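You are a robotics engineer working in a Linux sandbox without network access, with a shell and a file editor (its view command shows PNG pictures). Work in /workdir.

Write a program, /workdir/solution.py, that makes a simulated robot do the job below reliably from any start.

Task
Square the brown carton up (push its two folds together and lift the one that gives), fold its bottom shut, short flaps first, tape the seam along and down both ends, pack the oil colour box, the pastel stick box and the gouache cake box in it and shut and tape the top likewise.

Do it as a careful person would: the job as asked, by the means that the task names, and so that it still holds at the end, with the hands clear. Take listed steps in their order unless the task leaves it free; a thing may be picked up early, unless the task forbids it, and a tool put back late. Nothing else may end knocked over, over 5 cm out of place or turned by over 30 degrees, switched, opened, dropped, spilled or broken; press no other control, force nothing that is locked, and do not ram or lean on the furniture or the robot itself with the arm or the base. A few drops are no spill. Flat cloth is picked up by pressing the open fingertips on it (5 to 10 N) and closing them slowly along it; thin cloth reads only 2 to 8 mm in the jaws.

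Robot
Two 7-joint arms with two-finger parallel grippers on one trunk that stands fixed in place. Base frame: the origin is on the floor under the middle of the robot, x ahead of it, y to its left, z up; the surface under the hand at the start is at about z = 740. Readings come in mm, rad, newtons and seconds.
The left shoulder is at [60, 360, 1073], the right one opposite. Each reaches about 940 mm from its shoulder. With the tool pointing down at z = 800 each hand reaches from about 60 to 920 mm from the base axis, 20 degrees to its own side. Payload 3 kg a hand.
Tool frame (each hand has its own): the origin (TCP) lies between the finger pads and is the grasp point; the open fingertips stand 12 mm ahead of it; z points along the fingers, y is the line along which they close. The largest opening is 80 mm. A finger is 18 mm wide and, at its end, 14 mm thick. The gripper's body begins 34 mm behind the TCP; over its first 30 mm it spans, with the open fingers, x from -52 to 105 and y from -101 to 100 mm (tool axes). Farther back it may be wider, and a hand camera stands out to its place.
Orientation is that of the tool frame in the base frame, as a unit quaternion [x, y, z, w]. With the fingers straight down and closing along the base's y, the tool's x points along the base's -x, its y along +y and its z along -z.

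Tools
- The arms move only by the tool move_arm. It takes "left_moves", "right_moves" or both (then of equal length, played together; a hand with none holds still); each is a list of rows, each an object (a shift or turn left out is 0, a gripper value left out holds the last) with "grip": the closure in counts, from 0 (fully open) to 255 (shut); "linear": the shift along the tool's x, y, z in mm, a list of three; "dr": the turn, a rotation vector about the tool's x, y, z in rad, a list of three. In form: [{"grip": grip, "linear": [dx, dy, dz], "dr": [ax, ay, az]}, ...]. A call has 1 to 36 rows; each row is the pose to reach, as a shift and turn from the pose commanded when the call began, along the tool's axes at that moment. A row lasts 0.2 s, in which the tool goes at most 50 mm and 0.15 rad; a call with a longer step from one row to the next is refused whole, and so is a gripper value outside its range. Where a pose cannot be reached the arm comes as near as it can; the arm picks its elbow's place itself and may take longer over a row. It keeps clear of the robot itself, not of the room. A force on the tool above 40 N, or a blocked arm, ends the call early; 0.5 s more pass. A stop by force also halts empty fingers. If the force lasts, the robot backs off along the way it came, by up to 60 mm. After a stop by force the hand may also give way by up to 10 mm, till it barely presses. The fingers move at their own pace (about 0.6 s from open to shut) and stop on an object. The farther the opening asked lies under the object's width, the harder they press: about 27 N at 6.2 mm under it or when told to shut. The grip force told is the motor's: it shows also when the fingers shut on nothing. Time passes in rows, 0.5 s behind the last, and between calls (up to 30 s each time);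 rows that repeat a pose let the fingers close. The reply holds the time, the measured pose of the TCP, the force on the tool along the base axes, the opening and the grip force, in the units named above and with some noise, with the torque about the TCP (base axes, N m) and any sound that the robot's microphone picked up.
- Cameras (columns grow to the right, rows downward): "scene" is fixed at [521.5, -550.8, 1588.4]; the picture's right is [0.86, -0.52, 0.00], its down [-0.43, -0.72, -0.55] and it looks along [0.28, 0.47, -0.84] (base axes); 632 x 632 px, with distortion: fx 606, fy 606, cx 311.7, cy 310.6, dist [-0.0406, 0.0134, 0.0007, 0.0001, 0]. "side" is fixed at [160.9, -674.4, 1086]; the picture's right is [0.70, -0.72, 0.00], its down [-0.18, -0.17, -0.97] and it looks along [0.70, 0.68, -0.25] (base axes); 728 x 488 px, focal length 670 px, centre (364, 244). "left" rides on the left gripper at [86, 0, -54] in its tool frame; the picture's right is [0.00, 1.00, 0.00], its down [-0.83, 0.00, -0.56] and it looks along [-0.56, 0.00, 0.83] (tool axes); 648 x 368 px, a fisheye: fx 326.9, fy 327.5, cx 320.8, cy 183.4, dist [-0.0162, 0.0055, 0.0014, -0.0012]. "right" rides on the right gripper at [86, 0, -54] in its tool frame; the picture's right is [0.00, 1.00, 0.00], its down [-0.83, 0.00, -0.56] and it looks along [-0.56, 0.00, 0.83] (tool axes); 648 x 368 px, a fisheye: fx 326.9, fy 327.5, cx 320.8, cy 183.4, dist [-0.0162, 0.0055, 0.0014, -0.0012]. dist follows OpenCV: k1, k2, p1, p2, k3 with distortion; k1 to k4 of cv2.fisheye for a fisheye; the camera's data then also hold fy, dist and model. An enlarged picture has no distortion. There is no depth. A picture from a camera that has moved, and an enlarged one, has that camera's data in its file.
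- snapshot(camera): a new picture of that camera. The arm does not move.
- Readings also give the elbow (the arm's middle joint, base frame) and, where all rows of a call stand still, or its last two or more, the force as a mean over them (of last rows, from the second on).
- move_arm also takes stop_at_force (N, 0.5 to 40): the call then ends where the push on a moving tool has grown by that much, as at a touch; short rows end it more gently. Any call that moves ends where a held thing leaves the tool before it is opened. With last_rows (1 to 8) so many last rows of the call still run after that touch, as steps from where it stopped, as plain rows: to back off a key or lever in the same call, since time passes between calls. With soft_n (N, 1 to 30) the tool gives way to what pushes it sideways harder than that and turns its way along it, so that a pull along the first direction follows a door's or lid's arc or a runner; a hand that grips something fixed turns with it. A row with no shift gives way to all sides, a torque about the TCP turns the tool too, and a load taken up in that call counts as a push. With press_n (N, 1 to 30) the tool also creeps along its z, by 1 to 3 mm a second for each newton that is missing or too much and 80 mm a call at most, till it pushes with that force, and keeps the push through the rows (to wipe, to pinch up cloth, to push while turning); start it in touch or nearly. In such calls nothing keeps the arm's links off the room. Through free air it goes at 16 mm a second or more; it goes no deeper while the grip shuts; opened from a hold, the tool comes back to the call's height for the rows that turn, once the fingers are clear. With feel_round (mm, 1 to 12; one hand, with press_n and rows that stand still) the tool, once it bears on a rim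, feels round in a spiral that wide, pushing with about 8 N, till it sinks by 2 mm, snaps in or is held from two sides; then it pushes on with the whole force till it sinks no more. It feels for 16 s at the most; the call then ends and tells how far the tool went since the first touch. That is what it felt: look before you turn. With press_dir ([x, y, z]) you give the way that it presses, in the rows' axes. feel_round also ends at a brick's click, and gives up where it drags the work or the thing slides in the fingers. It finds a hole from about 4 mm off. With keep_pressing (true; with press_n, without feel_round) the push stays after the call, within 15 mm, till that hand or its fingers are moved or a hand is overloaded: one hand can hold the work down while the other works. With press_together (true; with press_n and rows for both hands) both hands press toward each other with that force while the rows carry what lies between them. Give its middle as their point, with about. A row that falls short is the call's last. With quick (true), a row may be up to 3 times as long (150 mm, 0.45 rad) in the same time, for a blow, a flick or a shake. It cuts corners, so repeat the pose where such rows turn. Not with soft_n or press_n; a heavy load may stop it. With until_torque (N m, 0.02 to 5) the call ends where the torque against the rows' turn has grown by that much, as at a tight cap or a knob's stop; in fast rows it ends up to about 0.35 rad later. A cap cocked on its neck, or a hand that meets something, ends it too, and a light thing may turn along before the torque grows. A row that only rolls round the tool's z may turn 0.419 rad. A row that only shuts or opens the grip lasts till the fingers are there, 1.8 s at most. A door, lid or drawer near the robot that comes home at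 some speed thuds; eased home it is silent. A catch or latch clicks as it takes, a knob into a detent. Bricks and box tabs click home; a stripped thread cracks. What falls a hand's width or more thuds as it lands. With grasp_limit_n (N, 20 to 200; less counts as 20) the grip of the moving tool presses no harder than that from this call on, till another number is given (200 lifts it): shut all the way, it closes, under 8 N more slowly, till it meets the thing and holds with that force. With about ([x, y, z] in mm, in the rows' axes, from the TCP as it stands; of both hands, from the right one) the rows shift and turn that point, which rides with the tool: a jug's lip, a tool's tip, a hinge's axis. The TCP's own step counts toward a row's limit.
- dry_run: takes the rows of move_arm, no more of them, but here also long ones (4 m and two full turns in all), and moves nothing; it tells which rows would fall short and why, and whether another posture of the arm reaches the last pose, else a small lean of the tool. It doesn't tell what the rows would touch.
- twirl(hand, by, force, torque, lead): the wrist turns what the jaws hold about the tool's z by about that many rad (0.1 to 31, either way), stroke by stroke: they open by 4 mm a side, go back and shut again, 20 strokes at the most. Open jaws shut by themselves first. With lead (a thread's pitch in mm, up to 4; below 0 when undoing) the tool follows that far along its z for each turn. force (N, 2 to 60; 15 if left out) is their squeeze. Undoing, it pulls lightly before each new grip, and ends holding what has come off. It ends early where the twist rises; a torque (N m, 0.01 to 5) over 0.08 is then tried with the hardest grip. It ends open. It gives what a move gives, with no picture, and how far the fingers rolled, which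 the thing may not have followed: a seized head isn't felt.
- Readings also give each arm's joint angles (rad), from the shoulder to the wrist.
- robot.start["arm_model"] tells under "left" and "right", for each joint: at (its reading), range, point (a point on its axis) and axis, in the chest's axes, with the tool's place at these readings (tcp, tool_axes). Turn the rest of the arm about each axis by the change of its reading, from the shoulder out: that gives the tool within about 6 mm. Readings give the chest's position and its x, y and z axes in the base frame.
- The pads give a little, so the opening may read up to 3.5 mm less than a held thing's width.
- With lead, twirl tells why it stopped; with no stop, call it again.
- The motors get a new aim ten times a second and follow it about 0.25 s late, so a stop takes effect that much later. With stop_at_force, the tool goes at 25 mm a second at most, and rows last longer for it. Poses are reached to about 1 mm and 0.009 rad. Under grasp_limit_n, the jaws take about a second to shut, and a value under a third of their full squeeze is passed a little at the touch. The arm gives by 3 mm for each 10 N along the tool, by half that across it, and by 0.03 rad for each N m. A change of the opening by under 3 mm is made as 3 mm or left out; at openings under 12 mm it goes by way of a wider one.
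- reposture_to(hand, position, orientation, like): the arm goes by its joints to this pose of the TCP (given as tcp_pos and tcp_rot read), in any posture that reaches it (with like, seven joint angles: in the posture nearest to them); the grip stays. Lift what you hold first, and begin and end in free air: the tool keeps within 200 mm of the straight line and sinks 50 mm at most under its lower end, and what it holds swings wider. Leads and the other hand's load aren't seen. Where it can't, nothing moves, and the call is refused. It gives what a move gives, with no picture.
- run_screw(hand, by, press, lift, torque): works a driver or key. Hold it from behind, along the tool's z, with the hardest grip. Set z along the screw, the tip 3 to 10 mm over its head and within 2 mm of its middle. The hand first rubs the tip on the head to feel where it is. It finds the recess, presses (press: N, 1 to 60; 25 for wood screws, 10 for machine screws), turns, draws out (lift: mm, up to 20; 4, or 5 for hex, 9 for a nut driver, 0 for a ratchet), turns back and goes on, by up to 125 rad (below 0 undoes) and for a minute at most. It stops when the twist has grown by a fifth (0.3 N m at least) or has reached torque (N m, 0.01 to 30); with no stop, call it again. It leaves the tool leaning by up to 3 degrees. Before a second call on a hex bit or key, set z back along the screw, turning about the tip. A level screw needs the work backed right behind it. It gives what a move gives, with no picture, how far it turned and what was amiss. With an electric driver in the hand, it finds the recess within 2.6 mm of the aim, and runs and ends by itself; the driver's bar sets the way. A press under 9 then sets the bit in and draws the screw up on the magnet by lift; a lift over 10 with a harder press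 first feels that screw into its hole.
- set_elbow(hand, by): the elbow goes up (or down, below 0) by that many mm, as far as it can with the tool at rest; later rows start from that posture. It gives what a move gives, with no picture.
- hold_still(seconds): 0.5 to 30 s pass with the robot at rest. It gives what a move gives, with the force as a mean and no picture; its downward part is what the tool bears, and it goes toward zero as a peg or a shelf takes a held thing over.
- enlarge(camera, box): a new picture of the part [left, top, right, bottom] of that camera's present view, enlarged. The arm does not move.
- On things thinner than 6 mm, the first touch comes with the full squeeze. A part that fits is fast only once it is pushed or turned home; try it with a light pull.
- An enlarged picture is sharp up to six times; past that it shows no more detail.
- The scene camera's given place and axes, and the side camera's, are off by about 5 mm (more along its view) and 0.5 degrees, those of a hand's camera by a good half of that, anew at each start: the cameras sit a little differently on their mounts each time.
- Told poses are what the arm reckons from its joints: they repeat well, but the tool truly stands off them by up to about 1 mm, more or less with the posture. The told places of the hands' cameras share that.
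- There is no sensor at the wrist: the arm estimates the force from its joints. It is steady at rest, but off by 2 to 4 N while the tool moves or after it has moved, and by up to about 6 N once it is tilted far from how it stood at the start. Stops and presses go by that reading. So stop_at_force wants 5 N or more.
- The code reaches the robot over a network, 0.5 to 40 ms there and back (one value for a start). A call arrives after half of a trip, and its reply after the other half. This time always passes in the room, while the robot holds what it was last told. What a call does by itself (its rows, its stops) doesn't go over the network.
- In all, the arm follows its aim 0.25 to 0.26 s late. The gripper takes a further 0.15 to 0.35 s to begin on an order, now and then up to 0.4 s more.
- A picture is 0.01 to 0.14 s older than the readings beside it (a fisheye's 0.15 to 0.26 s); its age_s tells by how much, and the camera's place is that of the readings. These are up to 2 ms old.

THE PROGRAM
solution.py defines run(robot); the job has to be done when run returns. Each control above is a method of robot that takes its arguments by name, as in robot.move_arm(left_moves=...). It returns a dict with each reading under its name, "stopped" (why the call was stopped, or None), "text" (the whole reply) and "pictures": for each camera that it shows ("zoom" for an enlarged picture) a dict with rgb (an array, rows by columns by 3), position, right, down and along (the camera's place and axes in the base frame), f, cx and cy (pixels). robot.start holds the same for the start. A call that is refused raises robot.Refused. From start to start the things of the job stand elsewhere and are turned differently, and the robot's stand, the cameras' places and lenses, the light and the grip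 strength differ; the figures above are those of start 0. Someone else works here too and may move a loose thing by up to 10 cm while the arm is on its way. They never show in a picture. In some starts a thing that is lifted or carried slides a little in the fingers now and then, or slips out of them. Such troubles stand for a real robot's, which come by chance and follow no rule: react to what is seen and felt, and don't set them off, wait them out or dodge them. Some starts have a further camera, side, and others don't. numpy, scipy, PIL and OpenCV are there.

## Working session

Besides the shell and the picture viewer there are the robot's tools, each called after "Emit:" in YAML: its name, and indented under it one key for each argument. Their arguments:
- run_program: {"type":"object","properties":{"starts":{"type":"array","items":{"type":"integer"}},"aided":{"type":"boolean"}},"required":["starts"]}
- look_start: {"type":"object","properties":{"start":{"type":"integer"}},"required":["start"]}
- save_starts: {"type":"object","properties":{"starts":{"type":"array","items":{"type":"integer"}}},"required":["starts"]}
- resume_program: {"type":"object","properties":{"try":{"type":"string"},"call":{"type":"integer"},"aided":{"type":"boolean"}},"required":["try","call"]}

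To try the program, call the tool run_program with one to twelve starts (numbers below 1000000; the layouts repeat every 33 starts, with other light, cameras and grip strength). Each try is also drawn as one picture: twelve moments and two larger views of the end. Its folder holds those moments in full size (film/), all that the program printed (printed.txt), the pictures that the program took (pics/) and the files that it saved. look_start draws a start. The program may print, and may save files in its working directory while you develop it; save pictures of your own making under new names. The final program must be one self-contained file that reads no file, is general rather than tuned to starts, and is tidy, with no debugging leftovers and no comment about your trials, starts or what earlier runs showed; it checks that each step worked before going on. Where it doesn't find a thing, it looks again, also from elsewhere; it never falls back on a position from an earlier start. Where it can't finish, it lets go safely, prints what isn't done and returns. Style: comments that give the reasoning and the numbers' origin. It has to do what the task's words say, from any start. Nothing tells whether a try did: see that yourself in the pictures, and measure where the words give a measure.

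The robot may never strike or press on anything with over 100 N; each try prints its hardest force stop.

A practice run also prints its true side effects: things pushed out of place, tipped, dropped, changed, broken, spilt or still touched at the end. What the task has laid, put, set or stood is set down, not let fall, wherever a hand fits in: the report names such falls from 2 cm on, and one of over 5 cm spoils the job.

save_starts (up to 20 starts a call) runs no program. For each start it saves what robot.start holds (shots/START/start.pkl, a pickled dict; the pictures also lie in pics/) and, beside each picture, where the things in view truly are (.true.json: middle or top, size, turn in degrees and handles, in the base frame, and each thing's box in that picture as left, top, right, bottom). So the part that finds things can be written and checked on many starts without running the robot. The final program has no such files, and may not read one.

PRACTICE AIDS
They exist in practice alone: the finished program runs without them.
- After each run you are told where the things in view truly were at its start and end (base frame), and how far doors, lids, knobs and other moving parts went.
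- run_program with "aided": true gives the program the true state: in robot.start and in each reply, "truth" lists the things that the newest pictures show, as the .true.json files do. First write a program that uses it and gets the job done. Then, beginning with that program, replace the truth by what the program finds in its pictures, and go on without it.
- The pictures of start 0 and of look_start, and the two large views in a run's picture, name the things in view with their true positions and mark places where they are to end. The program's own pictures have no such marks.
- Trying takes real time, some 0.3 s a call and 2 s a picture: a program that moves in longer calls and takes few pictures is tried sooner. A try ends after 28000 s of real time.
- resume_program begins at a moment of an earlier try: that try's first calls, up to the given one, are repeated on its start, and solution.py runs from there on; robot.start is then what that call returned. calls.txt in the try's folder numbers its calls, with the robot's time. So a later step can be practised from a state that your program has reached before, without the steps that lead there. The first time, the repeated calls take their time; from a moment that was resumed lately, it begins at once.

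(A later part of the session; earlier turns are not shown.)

Emit:
run_program:
  starts: [100,104,113,107]
  aided: true

```text
start 100: the program ran to its end; ended at 1297 s after 755 calls; force stops 0; side effects: none; picture: runs/074_start100/film.png
truly, at the start (base frame, mm): brown carton middle [646.0, -214.0, 742.0], turned -109.0 degrees; oil colour box middle [681.0, 11.0, 755.0], turned 5.0 degrees; brown carton inside top [606.0, -200.0, 818.0], turned -109.0 degrees; pastel stick box middle [616.0, 128.0, 753.0], turned 62.0 degrees; gouache cake box middle [829.0, 65.0, 751.0], turned -12.0 degrees; brown carton back bottom flap middle [515.0, -327.0, 751.0], turned to 0.0 degrees (shut 90.0, open 0.0); brown carton right bottom flap middle [507.0, -362.0, 744.0], turned to -0.0 degrees (shut 90.0, open 0.0); brown carton back wall middle [596.0, -356.0, 751.0], turned to 178.0 degrees (shut 90.0, open 0.0); brown carton right wall middle [585.0, -389.0, 744.0], turned to 2.0 degrees (shut 90.0, open 0.0); brown carton front bottom flap middle [564.0, -186.0, 742.0], turned to 0.0 degrees (shut 90.0, open 0.0); brown carton left bottom flap middle [579.0, -154.0, 748.0], turned to 0.0 degrees (shut 90.0, open 0.0); brown carton back top flap middle [678.0, -384.0, 751.0], turned to 0.0 degrees (shut 90.0, open 0.0); brown carton left wall middle [657.0, -181.0, 748.0], turned to 2.0 degrees (shut 90.0, open 0.0); brown carton right top flap middle [663.0, -416.0, 744.0], turned to -0.0 degrees (shut 90.0, open 0.0); brown carton front top flap middle [727.0, -242.0, 742.0], turned to 0.0 degrees (shut 90.0, open 0.0); brown carton left top flap middle [735.0, -208.0, 748.0], turned to 0.0 degrees (shut 90.0, open 0.0)
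truly, at the end (base frame, mm): brown carton middle [570.0, 63.0, 864.0], turned 173.0 degrees; oil colour box middle [656.0, 254.0, 755.0], turned 0.0 degrees; brown carton inside top [562.0, -13.0, 906.0], turned 173.0 degrees; pastel stick box middle [533.0, 255.0, 753.0], turned 0.0 degrees; gouache cake box middle [537.0, 406.0, 751.0], turned 0.0 degrees; brown carton back bottom flap middle [550.0, -59.0, 935.0], turned to 52.8 degrees (shut 90.0, open 0.0); brown carton front bottom flap middle [567.0, 33.0, 935.0], turned to 52.7 degrees (shut 90.0, open 0.0); brown carton right bottom flap middle [485.0, -6.0, 909.0], turned to 88.8 degrees (shut 90.0, open 0.0); brown carton left bottom flap middle [632.0, -20.0, 909.0], turned to 88.8 degrees (shut 90.0, open 0.0); brown carton back wall middle [546.0, -89.0, 864.0], turned to 92.6 degrees (shut 90.0, open 0.0); brown carton right wall middle [447.0, 0.0, 864.0], turned to 87.4 degrees (shut 90.0, open 0.0); brown carton left wall middle [669.0, -26.0, 864.0], turned to 87.4 degrees (shut 90.0, open 0.0); brown carton back top flap middle [546.0, -89.0, 778.0], turned to 0.1 degrees (shut 90.0, open 0.0); brown carton front top flap middle [570.0, 62.0, 778.0], turned to 1.1 degrees (shut 90.0, open 0.0)
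truly, parts that move: brown carton back bottom flap turns from 90 (shut) to 0 (open) degrees: 0 at the start, -1.9 to 90.3 on the way, 52.8 at the end; brown carton right bottom flap turns from 90 (shut) to 0 (open) degrees: -0 at the start, -0 to 119.1 on the way, 88.8 at the end; brown carton back wall turns from 90 (shut) to 0 (open) degrees: 178 at the start, 47.2 to 178 on the way, 92.6 at the end; brown carton right wall turns from 90 (shut) to 0 (open) degrees: 2 at the start, 2 to 132.8 on the way, 87.4 at the end; brown carton front bottom flap turns from 90 (shut) to 0 (open) degrees: 0 at the start, -6.2 to 90.3 on the way, 52.7 at the end; brown carton left bottom flap turns from 90 (shut) to 0 (open) degrees: 0 at the start, 0 to 116.2 on the way, 88.8 at the end; brown carton back top flap turns from 90 (shut) to 0 (open) degrees: 0 at the start, -0.2 to 2 on the way, 0.1 at the end; brown carton left wall turns from 90 (shut) to 0 (open) degrees: 2 at the start, 2 to 132.8 on the way, 87.4 at the end
recovered at 496
recovered at 622
recovered at 732
recovered at 1002
recovered at 1272

start 104: the program ran to its end; ended at 1100 s after 675 calls; force stops 0; side effects: none; picture: runs/074_start104/film.png
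truly, at the start (base frame, mm): brown carton middle [650.0, -128.0, 742.0], turned -78.0 degrees; oil colour box middle [539.0, 123.0, 755.0], turned 127.0 degrees; brown carton inside top [608.0, -136.0, 818.0], turned -78.0 degrees; pastel stick box middle [676.0, 222.0, 753.0], turned -74.0 degrees; gouache cake box middle [747.0, 88.0, 751.0], turned -171.0 degrees; brown carton front bottom flap middle [565.0, -145.0, 742.0], turned to 0.0 degrees (shut 90.0, open 0.0); brown carton back bottom flap middle [595.0, -292.0, 751.0], turned to 0.0 degrees (shut 90.0, open 0.0); brown carton left bottom flap middle [562.0, -110.0, 748.0], turned to 0.0 degrees (shut 90.0, open 0.0); brown carton right bottom flap middle [606.0, -326.0, 744.0], turned to -0.0 degrees (shut 90.0, open 0.0); brown carton back wall middle [680.0, -275.0, 751.0], turned to 178.0 degrees (shut 90.0, open 0.0); brown carton left wall middle [643.0, -93.0, 748.0], turned to 2.0 degrees (shut 90.0, open 0.0); brown carton right wall middle [687.0, -309.0, 744.0], turned to 2.0 degrees (shut 90.0, open 0.0); brown carton left top flap middle [723.0, -77.0, 748.0], turned to 0.0 degrees (shut 90.0, open 0.0); brown carton front top flap middle [734.0, -111.0, 742.0], turned to 0.0 degrees (shut 90.0, open 0.0); brown carton back top flap middle [764.0, -257.0, 751.0], turned to 0.0 degrees (shut 90.0, open 0.0); red tape gun middle [654.0, -466.0, 769.0], turned 10.0 degrees
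truly, at the end (base frame, mm): brown carton middle [481.0, 76.0, 864.0], turned 175.0 degrees; oil colour box middle [538.0, 255.0, 755.0], turned 180.0 degrees; brown carton inside top [474.0, 0.0, 906.0], turned 175.0 degrees; pastel stick box middle [678.0, 255.0, 753.0], turned 0.0 degrees; gouache cake box middle [577.0, 354.0, 751.0], turned 180.0 degrees; brown carton front bottom flap middle [478.0, 46.0, 935.0], turned to 52.8 degrees (shut 90.0, open 0.0); brown carton back bottom flap middle [463.0, -46.0, 935.0], turned to 52.9 degrees (shut 90.0, open 0.0); brown carton back wall middle [460.0, -76.0, 864.0], turned to 92.5 degrees (shut 90.0, open 0.0); brown carton left bottom flap middle [544.0, -5.0, 909.0], turned to 88.7 degrees (shut 90.0, open 0.0); brown carton right bottom flap middle [397.0, 5.0, 909.0], turned to 88.7 degrees (shut 90.0, open 0.0); brown carton front top flap middle [481.0, 75.0, 778.0], turned to 1.4 degrees (shut 90.0, open 0.0); brown carton back top flap middle [460.0, -75.0, 778.0], turned to 0.9 degrees (shut 90.0, open 0.0); brown carton left wall middle [582.0, -10.0, 864.0], turned to 87.5 degrees (shut 90.0, open 0.0)
truly, parts that move: brown carton front bottom flap turns from 90 (shut) to 0 (open) degrees: 0 at the start, -5.8 to 90.3 on the way, 52.8 at the end; brown carton back bottom flap turns from 90 (shut) to 0 (open) degrees: 0 at the start, -1.9 to 90.3 on the way, 52.9 at the end; brown carton left bottom flap turns from 90 (shut) to 0 (open) degrees: 0 at the start, 0 to 117 on the way, 88.7 at the end; brown carton right bottom flap turns from 90 (shut) to 0 (open) degrees: -0 at the start, -0 to 120.7 on the way, 88.7 at the end; brown carton back wall turns from 90 (shut) to 0 (open) degrees: 178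 at the start, 46.8 to 178 on the way, 92.5 at the end; brown carton left wall turns from 90 (shut) to 0 (open) degrees: 2 at the start, 2 to 133.2 on the way, 87.5 at the end; brown carton right wall turns from 90 (shut) to 0 (open) degrees: 2 at the start, 2 to 133.2 on the way, 87.5 at the end; brown carton left top flap turns from 90 (shut) to 0 (open) degrees: 0 at the start, 0 to 1.6 on the way, 1.4 at the end
recovered at 411
recovery: the tape gun is not to be seen
recovery: the tape gun is not to be seen
recovery: the tape gun is not to be seen

start 113: the program ran to its end; ended at 968 s after 575 calls; force stops 0; side effects: cp gun is still touched; picture: runs/074_start113/film.png
truly, at the start (base frame, mm): brown carton middle [712.0, -216.0, 742.0], turned -86.0 degrees; oil colour box middle [726.0, 108.0, 755.0], turned -153.0 degrees; brown carton inside top [670.0, -219.0, 818.0], turned -86.0 degrees; pastel stick box middle [736.0, -27.0, 753.0], turned -96.0 degrees; gouache cake box middle [878.0, -162.0, 751.0], turned 97.0 degrees; brown carton back bottom flap middle [637.0, -372.0, 751.0], turned to 0.0 degrees (shut 90.0, open 0.0); brown carton right bottom flap middle [644.0, -407.0, 744.0], turned to -0.0 degrees (shut 90.0, open 0.0); brown carton back wall middle [723.0, -366.0, 751.0], turned to 178.0 degrees (shut 90.0, open 0.0); brown carton front bottom flap middle [626.0, -222.0, 742.0], turned to 0.0 degrees (shut 90.0, open 0.0); brown carton left bottom flap middle [628.0, -187.0, 748.0], turned to 0.0 degrees (shut 90.0, open 0.0); brown carton right wall middle [726.0, -401.0, 744.0], turned to 2.0 degrees (shut 90.0, open 0.0); brown carton left wall middle [710.0, -181.0, 748.0], turned to 2.0 degrees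 (shut 90.0, open 0.0); brown carton back top flap middle [809.0, -359.0, 751.0], turned to 0.0 degrees (shut 90.0, open 0.0); brown carton right top flap middle [808.0, -395.0, 744.0], turned to -0.0 degrees (shut 90.0, open 0.0); brown carton front top flap middle [799.0, -210.0, 742.0], turned to 0.0 degrees (shut 90.0, open 0.0); brown carton left top flap middle [792.0, -175.0, 748.0], turned to 0.0 degrees (shut 90.0, open 0.0)
truly, at the end (base frame, mm): brown carton middle [636.0, 26.0, 864.0], turned 174.0 degrees; oil colour box middle [634.0, 255.0, 755.0], turned 180.0 degrees; brown carton inside top [628.0, -50.0, 906.0], turned 174.0 degrees; pastel stick box middle [756.0, 255.0, 753.0], turned -180.0 degrees; gouache cake box middle [636.0, 356.0, 751.0], turned -180.0 degrees; brown carton back wall middle [613.0, -126.0, 864.0], turned to 92.5 degrees (shut 90.0, open 0.0); brown carton back bottom flap middle [617.0, -96.0, 935.0], turned to 52.9 degrees (shut 90.0, open 0.0); brown carton front bottom flap middle [633.0, -4.0, 935.0], turned to 52.9 degrees (shut 90.0, open 0.0); brown carton front top flap middle [636.0, 25.0, 778.0], turned to 1.4 degrees (shut 90.0, open 0.0); brown carton right bottom flap middle [551.0, -43.0, 909.0], turned to 88.7 degrees (shut 90.0, open 0.0); brown carton left bottom flap middle [698.0, -57.0, 909.0], turned to 88.7 degrees (shut 90.0, open 0.0); brown carton back top flap middle [613.0, -125.0, 778.0], turned to 0.8 degrees (shut 90.0, open 0.0); brown carton right wall middle [514.0, -38.0, 864.0], turned to 87.5 degrees (shut 90.0, open 0.0); brown carton left wall middle [736.0, -63.0, 864.0], turned to 87.5 degrees (shut 90.0, open 0.0); red tape gun middle [768.0, -168.0, 789.0], turned -167.0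 degrees; brown carton right top flap middle [514.0, -37.0, 782.0], turned to 0.0 degrees (shut 90.0, open 0.0)
truly, parts that move: brown carton back bottom flap turns from 90 (shut) to 0 (open) degrees: 0 at the start, -2 to 90.3 on the way, 52.9 at the end; brown carton right bottom flap turns from 90 (shut) to 0 (open) degrees: -0 at the start, -0 to 115.9 on the way, 88.7 at the end; brown carton back wall turns from 90 (shut) to 0 (open) degrees: 178 at the start, 47.1 to 178 on the way, 92.5 at the end; brown carton front bottom flap turns from 90 (shut) to 0 (open) degrees: 0 at the start, -4.9 to 90.3 on the way, 52.9 at the end; brown carton left bottom flap turns from 90 (shut) to 0 (open) degrees: 0 at the start, 0 to 117.3 on the way, 88.7 at the end; brown carton right wall turns from 90 (shut) to 0 (open) degrees: 2 at the start, 2 to 132.9 on the way, 87.5 at the end; brown carton left wall turns from 90 (shut) to 0 (open) degrees: 2 at the start, 2 to 132.9 on the way, 87.5 at the end; brown carton back top flap turns from 90 (shut) to 0 (open) degrees: 0 at the start, -0.4 to 2.6 on the way, 0.8 at the end
recovered at 455
recovered at 620
recovered at 729
recovery: the fingers came down on the carton, not beside it
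recovery: the fingers came down on the carton, not beside it
recovery: the fingers came down on the carton, not beside it

start 107: the program ran to its end; ended at 1460 s after 874 calls; force stops 0; side effects: none; picture: runs/074_start107/film.png
truly, at the start (base frame, mm): brown carton middle [712.0, -82.0, 742.0], turned -97.0 degrees; oil colour box middle [571.0, 147.0, 755.0], turned -160.0 degrees; brown carton inside top [670.0, -77.0, 818.0], turned -97.0 degrees; pastel stick box middle [812.0, 110.0, 753.0], turned -66.0 degrees; gouache cake box middle [739.0, 258.0, 751.0], turned 153.0 degrees; brown carton back bottom flap middle [607.0, -220.0, 751.0], turned to 0.0 degrees (shut 90.0, open 0.0); brown carton right bottom flap middle [606.0, -255.0, 744.0], turned to -0.0 degrees (shut 90.0, open 0.0); brown carton back wall middle [693.0, -231.0, 751.0], turned to 178.0 degrees (shut 90.0, open 0.0); brown carton front bottom flap middle [627.0, -71.0, 742.0], turned to 0.0 degrees (shut 90.0, open 0.0); brown carton right wall middle [688.0, -266.0, 744.0], turned to 2.0 degrees (shut 90.0, open 0.0); brown carton left bottom flap middle [635.0, -37.0, 748.0], turned to 0.0 degrees (shut 90.0, open 0.0); brown carton left wall middle [717.0, -47.0, 748.0], turned to 2.0 degrees (shut 90.0, open 0.0); brown carton back top flap middle [778.0, -242.0, 751.0], turned to 0.0 degrees (shut 90.0, open 0.0); red tape gun middle [704.0, -416.0, 769.0], turned 10.0 degrees; brown carton front top flap middle [798.0, -93.0, 742.0], turned to 0.0 degrees (shut 90.0, open 0.0); brown carton left top flap middle [798.0, -58.0, 748.0], turned to 0.0 degrees (shut 90.0, open 0.0)
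truly, at the end (base frame, mm): brown carton middle [594.0, 63.0, 864.0], turned 175.0 degrees; oil colour box middle [588.0, 255.0, 755.0], turned -180.0 degrees; brown carton inside top [587.0, -13.0, 906.0], turned 175.0 degrees; pastel stick box middle [588.0, 365.0, 753.0], turned 0.0 degrees; gouache cake box middle [728.0, 314.0, 751.0], turned 178.0 degrees; brown carton back bottom flap middle [577.0, -59.0, 935.0], turned to 52.9 degrees (shut 90.0, open 0.0); brown carton back wall middle [574.0, -89.0, 864.0], turned to 92.4 degrees (shut 90.0, open 0.0); brown carton front bottom flap middle [591.0, 33.0, 935.0], turned to 52.8 degrees (shut 90.0, open 0.0); brown carton right bottom flap middle [510.0, -8.0, 909.0], turned to 88.7 degrees (shut 90.0, open 0.0); brown carton left bottom flap middle [658.0, -18.0, 909.0], turned to 88.7 degrees (shut 90.0, open 0.0); brown carton back top flap middle [574.0, -89.0, 778.0], turned to 0.6 degrees (shut 90.0, open 0.0); brown carton right wall middle [473.0, -3.0, 864.0], turned to 87.6 degrees (shut 90.0, open 0.0)
truly, parts that move: brown carton back bottom flap turns from 90 (shut) to 0 (open) degrees: 0 at the start, -1.9 to 90.3 on the way, 52.9 at the end; brown carton right bottom flap turns from 90 (shut) to 0 (open) degrees: -0 at the start, -0 to 122.9 on the way, 88.7 at the end; brown carton back wall turns from 90 (shut) to 0 (open) degrees: 178 at the start, 46.8 to 178 on the way, 92.4 at the end; brown carton front bottom flap turns from 90 (shut) to 0 (open) degrees: 0 at the start, -6.6 to 90.3 on the way, 52.8 at the end; brown carton right wall turns from 90 (shut) to 0 (open) degrees: 2 at the start, 2 to 133.2 on the way, 87.6 at the end; brown carton left bottom flap turns from 90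 (shut) to 0 (open) degrees: 0 at the start, 0 to 115.1 on the way, 88.7 at the end; brown carton left wall turns from 90 (shut) to 0 (open) degrees: 2 at the start, 2 to 133.2 on the way, 87.6 at the end; brown carton back top flap turns from 90 (shut) to 0 (open) degrees: 0 at the start, -0.8 to 2.4 on the way, 0.6 at the end
recovered at 430
recovered at 592
recovery: the tape gun is not to be seen
recovery: the tape gun is not to be seen
recovery: the tape gun is not to be seen
```

```bash
cd /workdir && ls && wc -l src/*.py
```

```text
__pycache__
dev
pics
runs
shots
solution.py
src
start0
tmp
   278 src/a_base.py
   119 src/b_eyes.py
   497 src/b_sight.py
   830 src/c_steps.py
    21 src/d_run.py
    32 src/y_run.py
    93 src/z_dev.py
  1870 total
```

```bash
cd /workdir && cat src/a_base.py
```

```text
"""Erect a flat carton, tape its bottom, pack three paint boxes, tape its top.

Lengths are in mm, angles in degrees, forces in N; poses are (position, rotation matrix) in the base frame.
"""
from contextlib import suppress
from dataclasses import dataclass, field

import cv2
import numpy as np
from scipy.optimize import minimize
from scipy.spatial.transform import Rotation

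# ---------------------------------------------------------------- the things and the robot

TABLE = 740.0                      # height of the bench, from the task's description

# The carton. Creases lie in the middle of the card, so they are a card's thickness wider than the inside.
CARD = 3.6
LENGTH, WIDTH = 220.0, 150.0       # walls from crease to crease
END, SIDE = 111.6, 76.6            # from the middle to the hinges of the short and of the long flaps
FLAP = 75.0
WALL = 96.0                        # height of the long walls
SHORT_DROP = 4.0                   # the short flaps are hinged a card's thickness lower, to lie under the long ones
FLAT_SIZE = (2 * FLAP + WALL, LENGTH + WIDTH)
RIM_UPRIGHT = TABLE + CARD / 2 + WALL        # long flaps' hinges, with the carton on its shut bottom
RIM_INVERTED = TABLE + FLAP + 1.0 + WALL     # and with it standing on its open top flaps

# The boxes, lowest of the pile first: length, width, height.
BOXES = {'oil colour box': (125.0, 52.0, 30.0), 'pastel stick box': (95.0, 50.0, 26.0),
         'gouache cake box': (110.0, 44.0, 22.0)}

# The tape gun in its own axes: origin in the middle of its outline, x to the nose, z across its flat sides.
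GUN_LEVEL = TABLE + 29.0                     # its middle plane when it lies on its side
GUN_GRIP = np.array([-39.0, -17.5, 0.0])     # at the front end of the handle, which ends at -27
GUN_BUTT = np.array([-138.0, -17.5, 0.0])    # at its rear end, where the hand clears the roll however it lies
GUN_ROLL = np.array([34.0, 10.0, 25.0])      # the middle of the roll's upper side
GUN_ROLLER = np.array([140.5, -51.0, 0.0])
ROLLER_RADIUS = 12.0

TIP = 12.5                         # fingertips ahead of the TCP
FINGER = 9.0                       # half a finger's width
OUTWARD = {'left': 1, 'right': -1}
SHOULDER = {'left': np.array([60.0, 360.0, 1073.0]), 'right': np.array([60.0, -360.0, 1073.0])}
HANDS = ('left', 'right')
DOWN = np.diag([-1.0, 1.0, -1.0])  # fingers down, closing along y, camera on the robot's side
UP = np.array([0.0, 0.0, 1.0])


class Trouble(Exception):
    """A step did not go as planned."""


class Slipped(Trouble):
    """What the fingers held has left them."""


class OutOfReach(Trouble):
    """An arm came to the end of a joint's range."""


# ---------------------------------------------------------------- geometry

def vec(*values):
    return np.array(values, float)


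def unit(v):
    return np.asarray(v, float) / np.linalg.norm(v)


def cos_sin(angle):
    return np.cos(np.radians(angle)), np.sin(np.radians(angle))


def rot(axis, angle):
    return Rotation.from_euler(axis, angle, degrees=True).as_matrix()


def wrap(angle, around=0.0, period=360.0):
    return (angle - around + period / 2) % period - period / 2 + around


def bearing(v):
    return np.degrees(np.arctan2(v[1], v[0]))


def pointing_down(yaw, lean=0.0):
    """Fingers down, turned by yaw; a positive lean raises the camera's side, a negative one lowers it."""
    return rot('z', yaw) @ rot('y', lean) @ DOWN


def in_reach(hand, position, rotation):
    """Whether the wrist's centre, 210 behind the TCP and 88 toward the arm, stays 10 short of the stretched arm."""
    wrist = position - 210 * rotation[:, 2] - SHOULDER[hand]
    along = wrist @ rotation[:, 2]
    return np.hypot(along, np.sqrt(wrist @ wrist - along ** 2) - 88) < 705


@dataclass
class Place:
    """A point and a turn about the vertical: the axes in which a step's moves are laid out."""
    origin: np.ndarray
    yaw: float

    @property
    def turn(self):
        return rot('z', self.yaw)

    def at(self, x, y, z=0.0):
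        return self.origin + self.turn @ vec(x, y, z)

    def pose(self, position, rotation):
        return self.at(*position), self.turn @ rotation

    def local(self, points):
        return (points - self.origin) @ self.turn

    def is_near(self, other, distance, angle):
        return np.linalg.norm((self.origin - other.origin)[:2]) < distance and abs(wrap(self.yaw - other.yaw)) < angle


@dataclass
class Standing(Place):
    """The carton on end: origin in the middle of its upper rim, x along the seam and away from the robot."""
    skew: float = 0.0                                                # by how much it is out of square
    flaps: np.ndarray = field(default_factory=lambda: np.zeros(4))   # near, far, right, left; 0 upright, 90 shut


# ---------------------------------------------------------------- the arms

def counts(opening):
    return int(round(255 * (1 - np.clip(opening, 0, 80) / 80)))


class Arms:
    """Moves the hands along poses given in the base frame, and keeps the last readings."""

    def __init__(self, robot):
        self.robot = robot
        self.last = robot.start
        self.aim = {hand: self.pose(hand) for hand in HANDS}     # rows count from the pose last commanded
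        self.holding = dict.fromkeys(HANDS)
        self.heard = ''

    def pose(self, hand):
        return (np.array(self.last[hand + '_tcp_pos'], float),
                Rotation.from_quat(self.last[hand + '_tcp_rot']).as_matrix())

    def force(self, hand):
        return np.array(self.last[hand + '_contact_force'], float)

    def opening(self, hand):
        return self.last[hand + '_opening']

    def _call(self, method, **arguments):
        self.last = getattr(self.robot, method)(**arguments)
        self.heard += ' '.join(line for line in self.last['text'].split('\n') if line.startswith('heard'))

    def _steps(self, ways, step, turn):
        """Cuts the hands' ways into rows, so that both reach each of their way points together."""
        here = {hand: self.aim[hand] for hand in ways}
        steps = []
        for points in zip(*ways.values()):
            legs = {}
            for hand, (position, rotation) in zip(ways, points):
                p, r = here[hand]
                here[hand] = (p if position is None else position, r if rotation is None else rotation)
                legs[hand] = (p, here[hand][0] - p, r, Rotation.from_matrix(here[hand][1] @ r.T).as_rotvec())
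            n = max(max(np.linalg.norm(shift) / step, np.degrees(np.linalg.norm(spin)) / turn)
                    for _, shift, _, spin in legs.values())
            n = max(1, int(np.ceil(n)))
            steps += [{hand: (p + shift * i / n, Rotation.from_rotvec(spin * i / n).as_matrix() @ r)
                       for hand, (p, shift, r, spin) in legs.items()} for i in range(1, n + 1)]
        return steps

    def _row(self, hand, pose, opening):
        p, r = self.aim[hand]
        row = {'linear': (r.T @ (pose[0] - p)).tolist(), 'dr': Rotation.from_matrix(r.T @ pose[1]).as_rotvec().tolist()}
        return row if opening is None else {**row, 'grip': counts(opening)}

    def move(self, ways, step=45.0, turn=8.0, opening=None, until_force=None):
        """Plays {hand: [(position, rotation), ...]}, at most step mm and turn degrees a row; None keeps what is.

        With until_force it tells whether a touch ended the move; any other stop raises Trouble.
        """
        steps = self._steps(ways, step, turn)
        options = {} if until_force is None else {'stop_at_force': until_force}
        restarts = 0
        while steps:
            batch = steps[:36]
            rows = {hand + '_moves': [self._row(hand, s[hand], opening) for s in batch] for hand in ways}
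            self._call('move_arm', **rows, **options)
            stopped = self.last['stopped'] or ''
            if not stopped and 'out of reach' not in self.last['text']:
                self.aim.update(batch[-1])
                steps = steps[36:]
                continue
            self.aim.update({hand: self.pose(hand) for hand in ways})
            if 'left the tool' in stopped:
                hand = 'left' if 'left hand' in stopped else 'right'
                if self.holding[hand] or restarts > 3:
                    self.holding[hand] = None
                    raise Slipped(f'something slipped from the {hand} hand')
                # Shut fingers that push card count as holding it, and stop when it parts from them: just go on.
                restarts += 1
                gaps = [sum(np.linalg.norm(s[hand][0] - self.aim[hand][0]) for hand in ways) for s in batch]
                rest = steps[int(np.argmin(gaps)):]
                steps = self._steps({hand: [s[hand] for s in rest] for hand in ways}, step, turn)
            elif stopped and until_force is not None:
                return True
            else:
                raise Trouble(stopped) if stopped else OutOfReach('a pose was out of reach')
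        return False

    def go(self, hand, *way, **options):
        return self.move({hand: way}, **options)

    def both(self, pose, *stations, **options):
        """Moves both hands through pose(hand, *station) for each station."""
        return self.move({hand: [pose(hand, *station) for station in stations] for hand in HANDS}, **options)

    def shift(self, hand, by, **options):
        return self.go(hand, (self.aim[hand][0] + by, None), **options)

    def trim(self, *hands):
        """In free air, takes the readings for the aim, so that the arm's small lag is not carried into fine work."""
        self.aim.update({hand: self.pose(hand) for hand in hands})

    def grip(self, hand, opening, limit=200):
        """A limit on the force stays, and slows the fingers, until it is lifted by 200."""
        self._call('move_arm', **{hand + '_moves': [{'grip': counts(opening)}]}, grasp_limit_n=limit)

    def rest(self, seconds=0.5):
        self._call('hold_still', seconds=seconds)

    def yaw(self, hand):
        """The yaw of a hand that points down, counted on past 180 as its last joint has it."""
        position, rotation = self.aim[hand]
        by_joint = OUTWARD[hand] * np.degrees(self.last[hand + '_joint angles'][6]) + bearing(position - SHOULDER[hand])
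        return wrap(bearing(rotation[:, 1]) - 90, by_joint)

    def swing(self, hand, position, yaw, lean=0.0):
        """The way to a downward pose that turns the hand the way round that its last joint allows."""
        p0, r0 = self.aim[hand]
        yaw0, lean0 = self.yaw(hand), np.degrees(np.arcsin(r0[2, 0]))
        yaw = wrap(yaw, bearing(position - SHOULDER[hand]) - 45 * OUTWARD[hand])     # the joint runs from -209 to 119
        return [(p0 + (position - p0) * k, pointing_down(yaw0 + (yaw - yaw0) * k, lean0 + (lean - lean0) * k))
                for k in (1 / 3, 2 / 3, 1)]

    def travel(self, hand, position, yaw, lean=0.0, **options):
        self.travel_together({hand: (position, yaw, lean)}, **options)

    def travel_together(self, goals, **options):
        """Through free air to {hand: (position, yaw, lean)}; an arm that has wound itself up starts afresh."""
        with suppress(OutOfReach):
            self.move({hand: self.swing(hand, *goal) for hand, goal in goals.items()}, **options)
            # With the upper arm upright, joints 1 and 3 are in line and may creep against each other.
            if all(abs(self.last[hand + '_joint angles'][2]) < 1.9 for hand in goals):
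                return
        self.park(*goals)
        self.move({hand: self.swing(hand, *goal) for hand, goal in goals.items()}, **options)

    def park(self, *hands):
        """Up and aside, and into the plain elbow-up posture, from which every step's poses are well in range."""
        for hand in hands:
            side = OUTWARD[hand]
            home, yaw = vec(500, side * 380, 1100), -side * 45
            p = self.aim[hand][0]
            # What is left undone here by a joint at its end, the change of posture makes up for.
            with suppress(OutOfReach):
                self.go(hand, (vec(p[0], p[1], max(p[2], 1000)), None))
            with suppress(OutOfReach):
                self.go(hand, *self.swing(hand, home, yaw), opening=None if self.holding[hand] else 80)
            if np.linalg.norm(self.aim[hand][0] - home) > 1 or abs(self.last[hand + '_joint angles'][2]) > 0.4:
                self._call('reposture_to', hand=hand, position=home.tolist(),
                           orientation=Rotation.from_matrix(pointing_down(yaw)).as_quat().tolist(),
                           like=[0.0, -0.2, 0.0, 2.2, 0.0, 1.1, -np.pi / 4])
                self.trim(hand)
```

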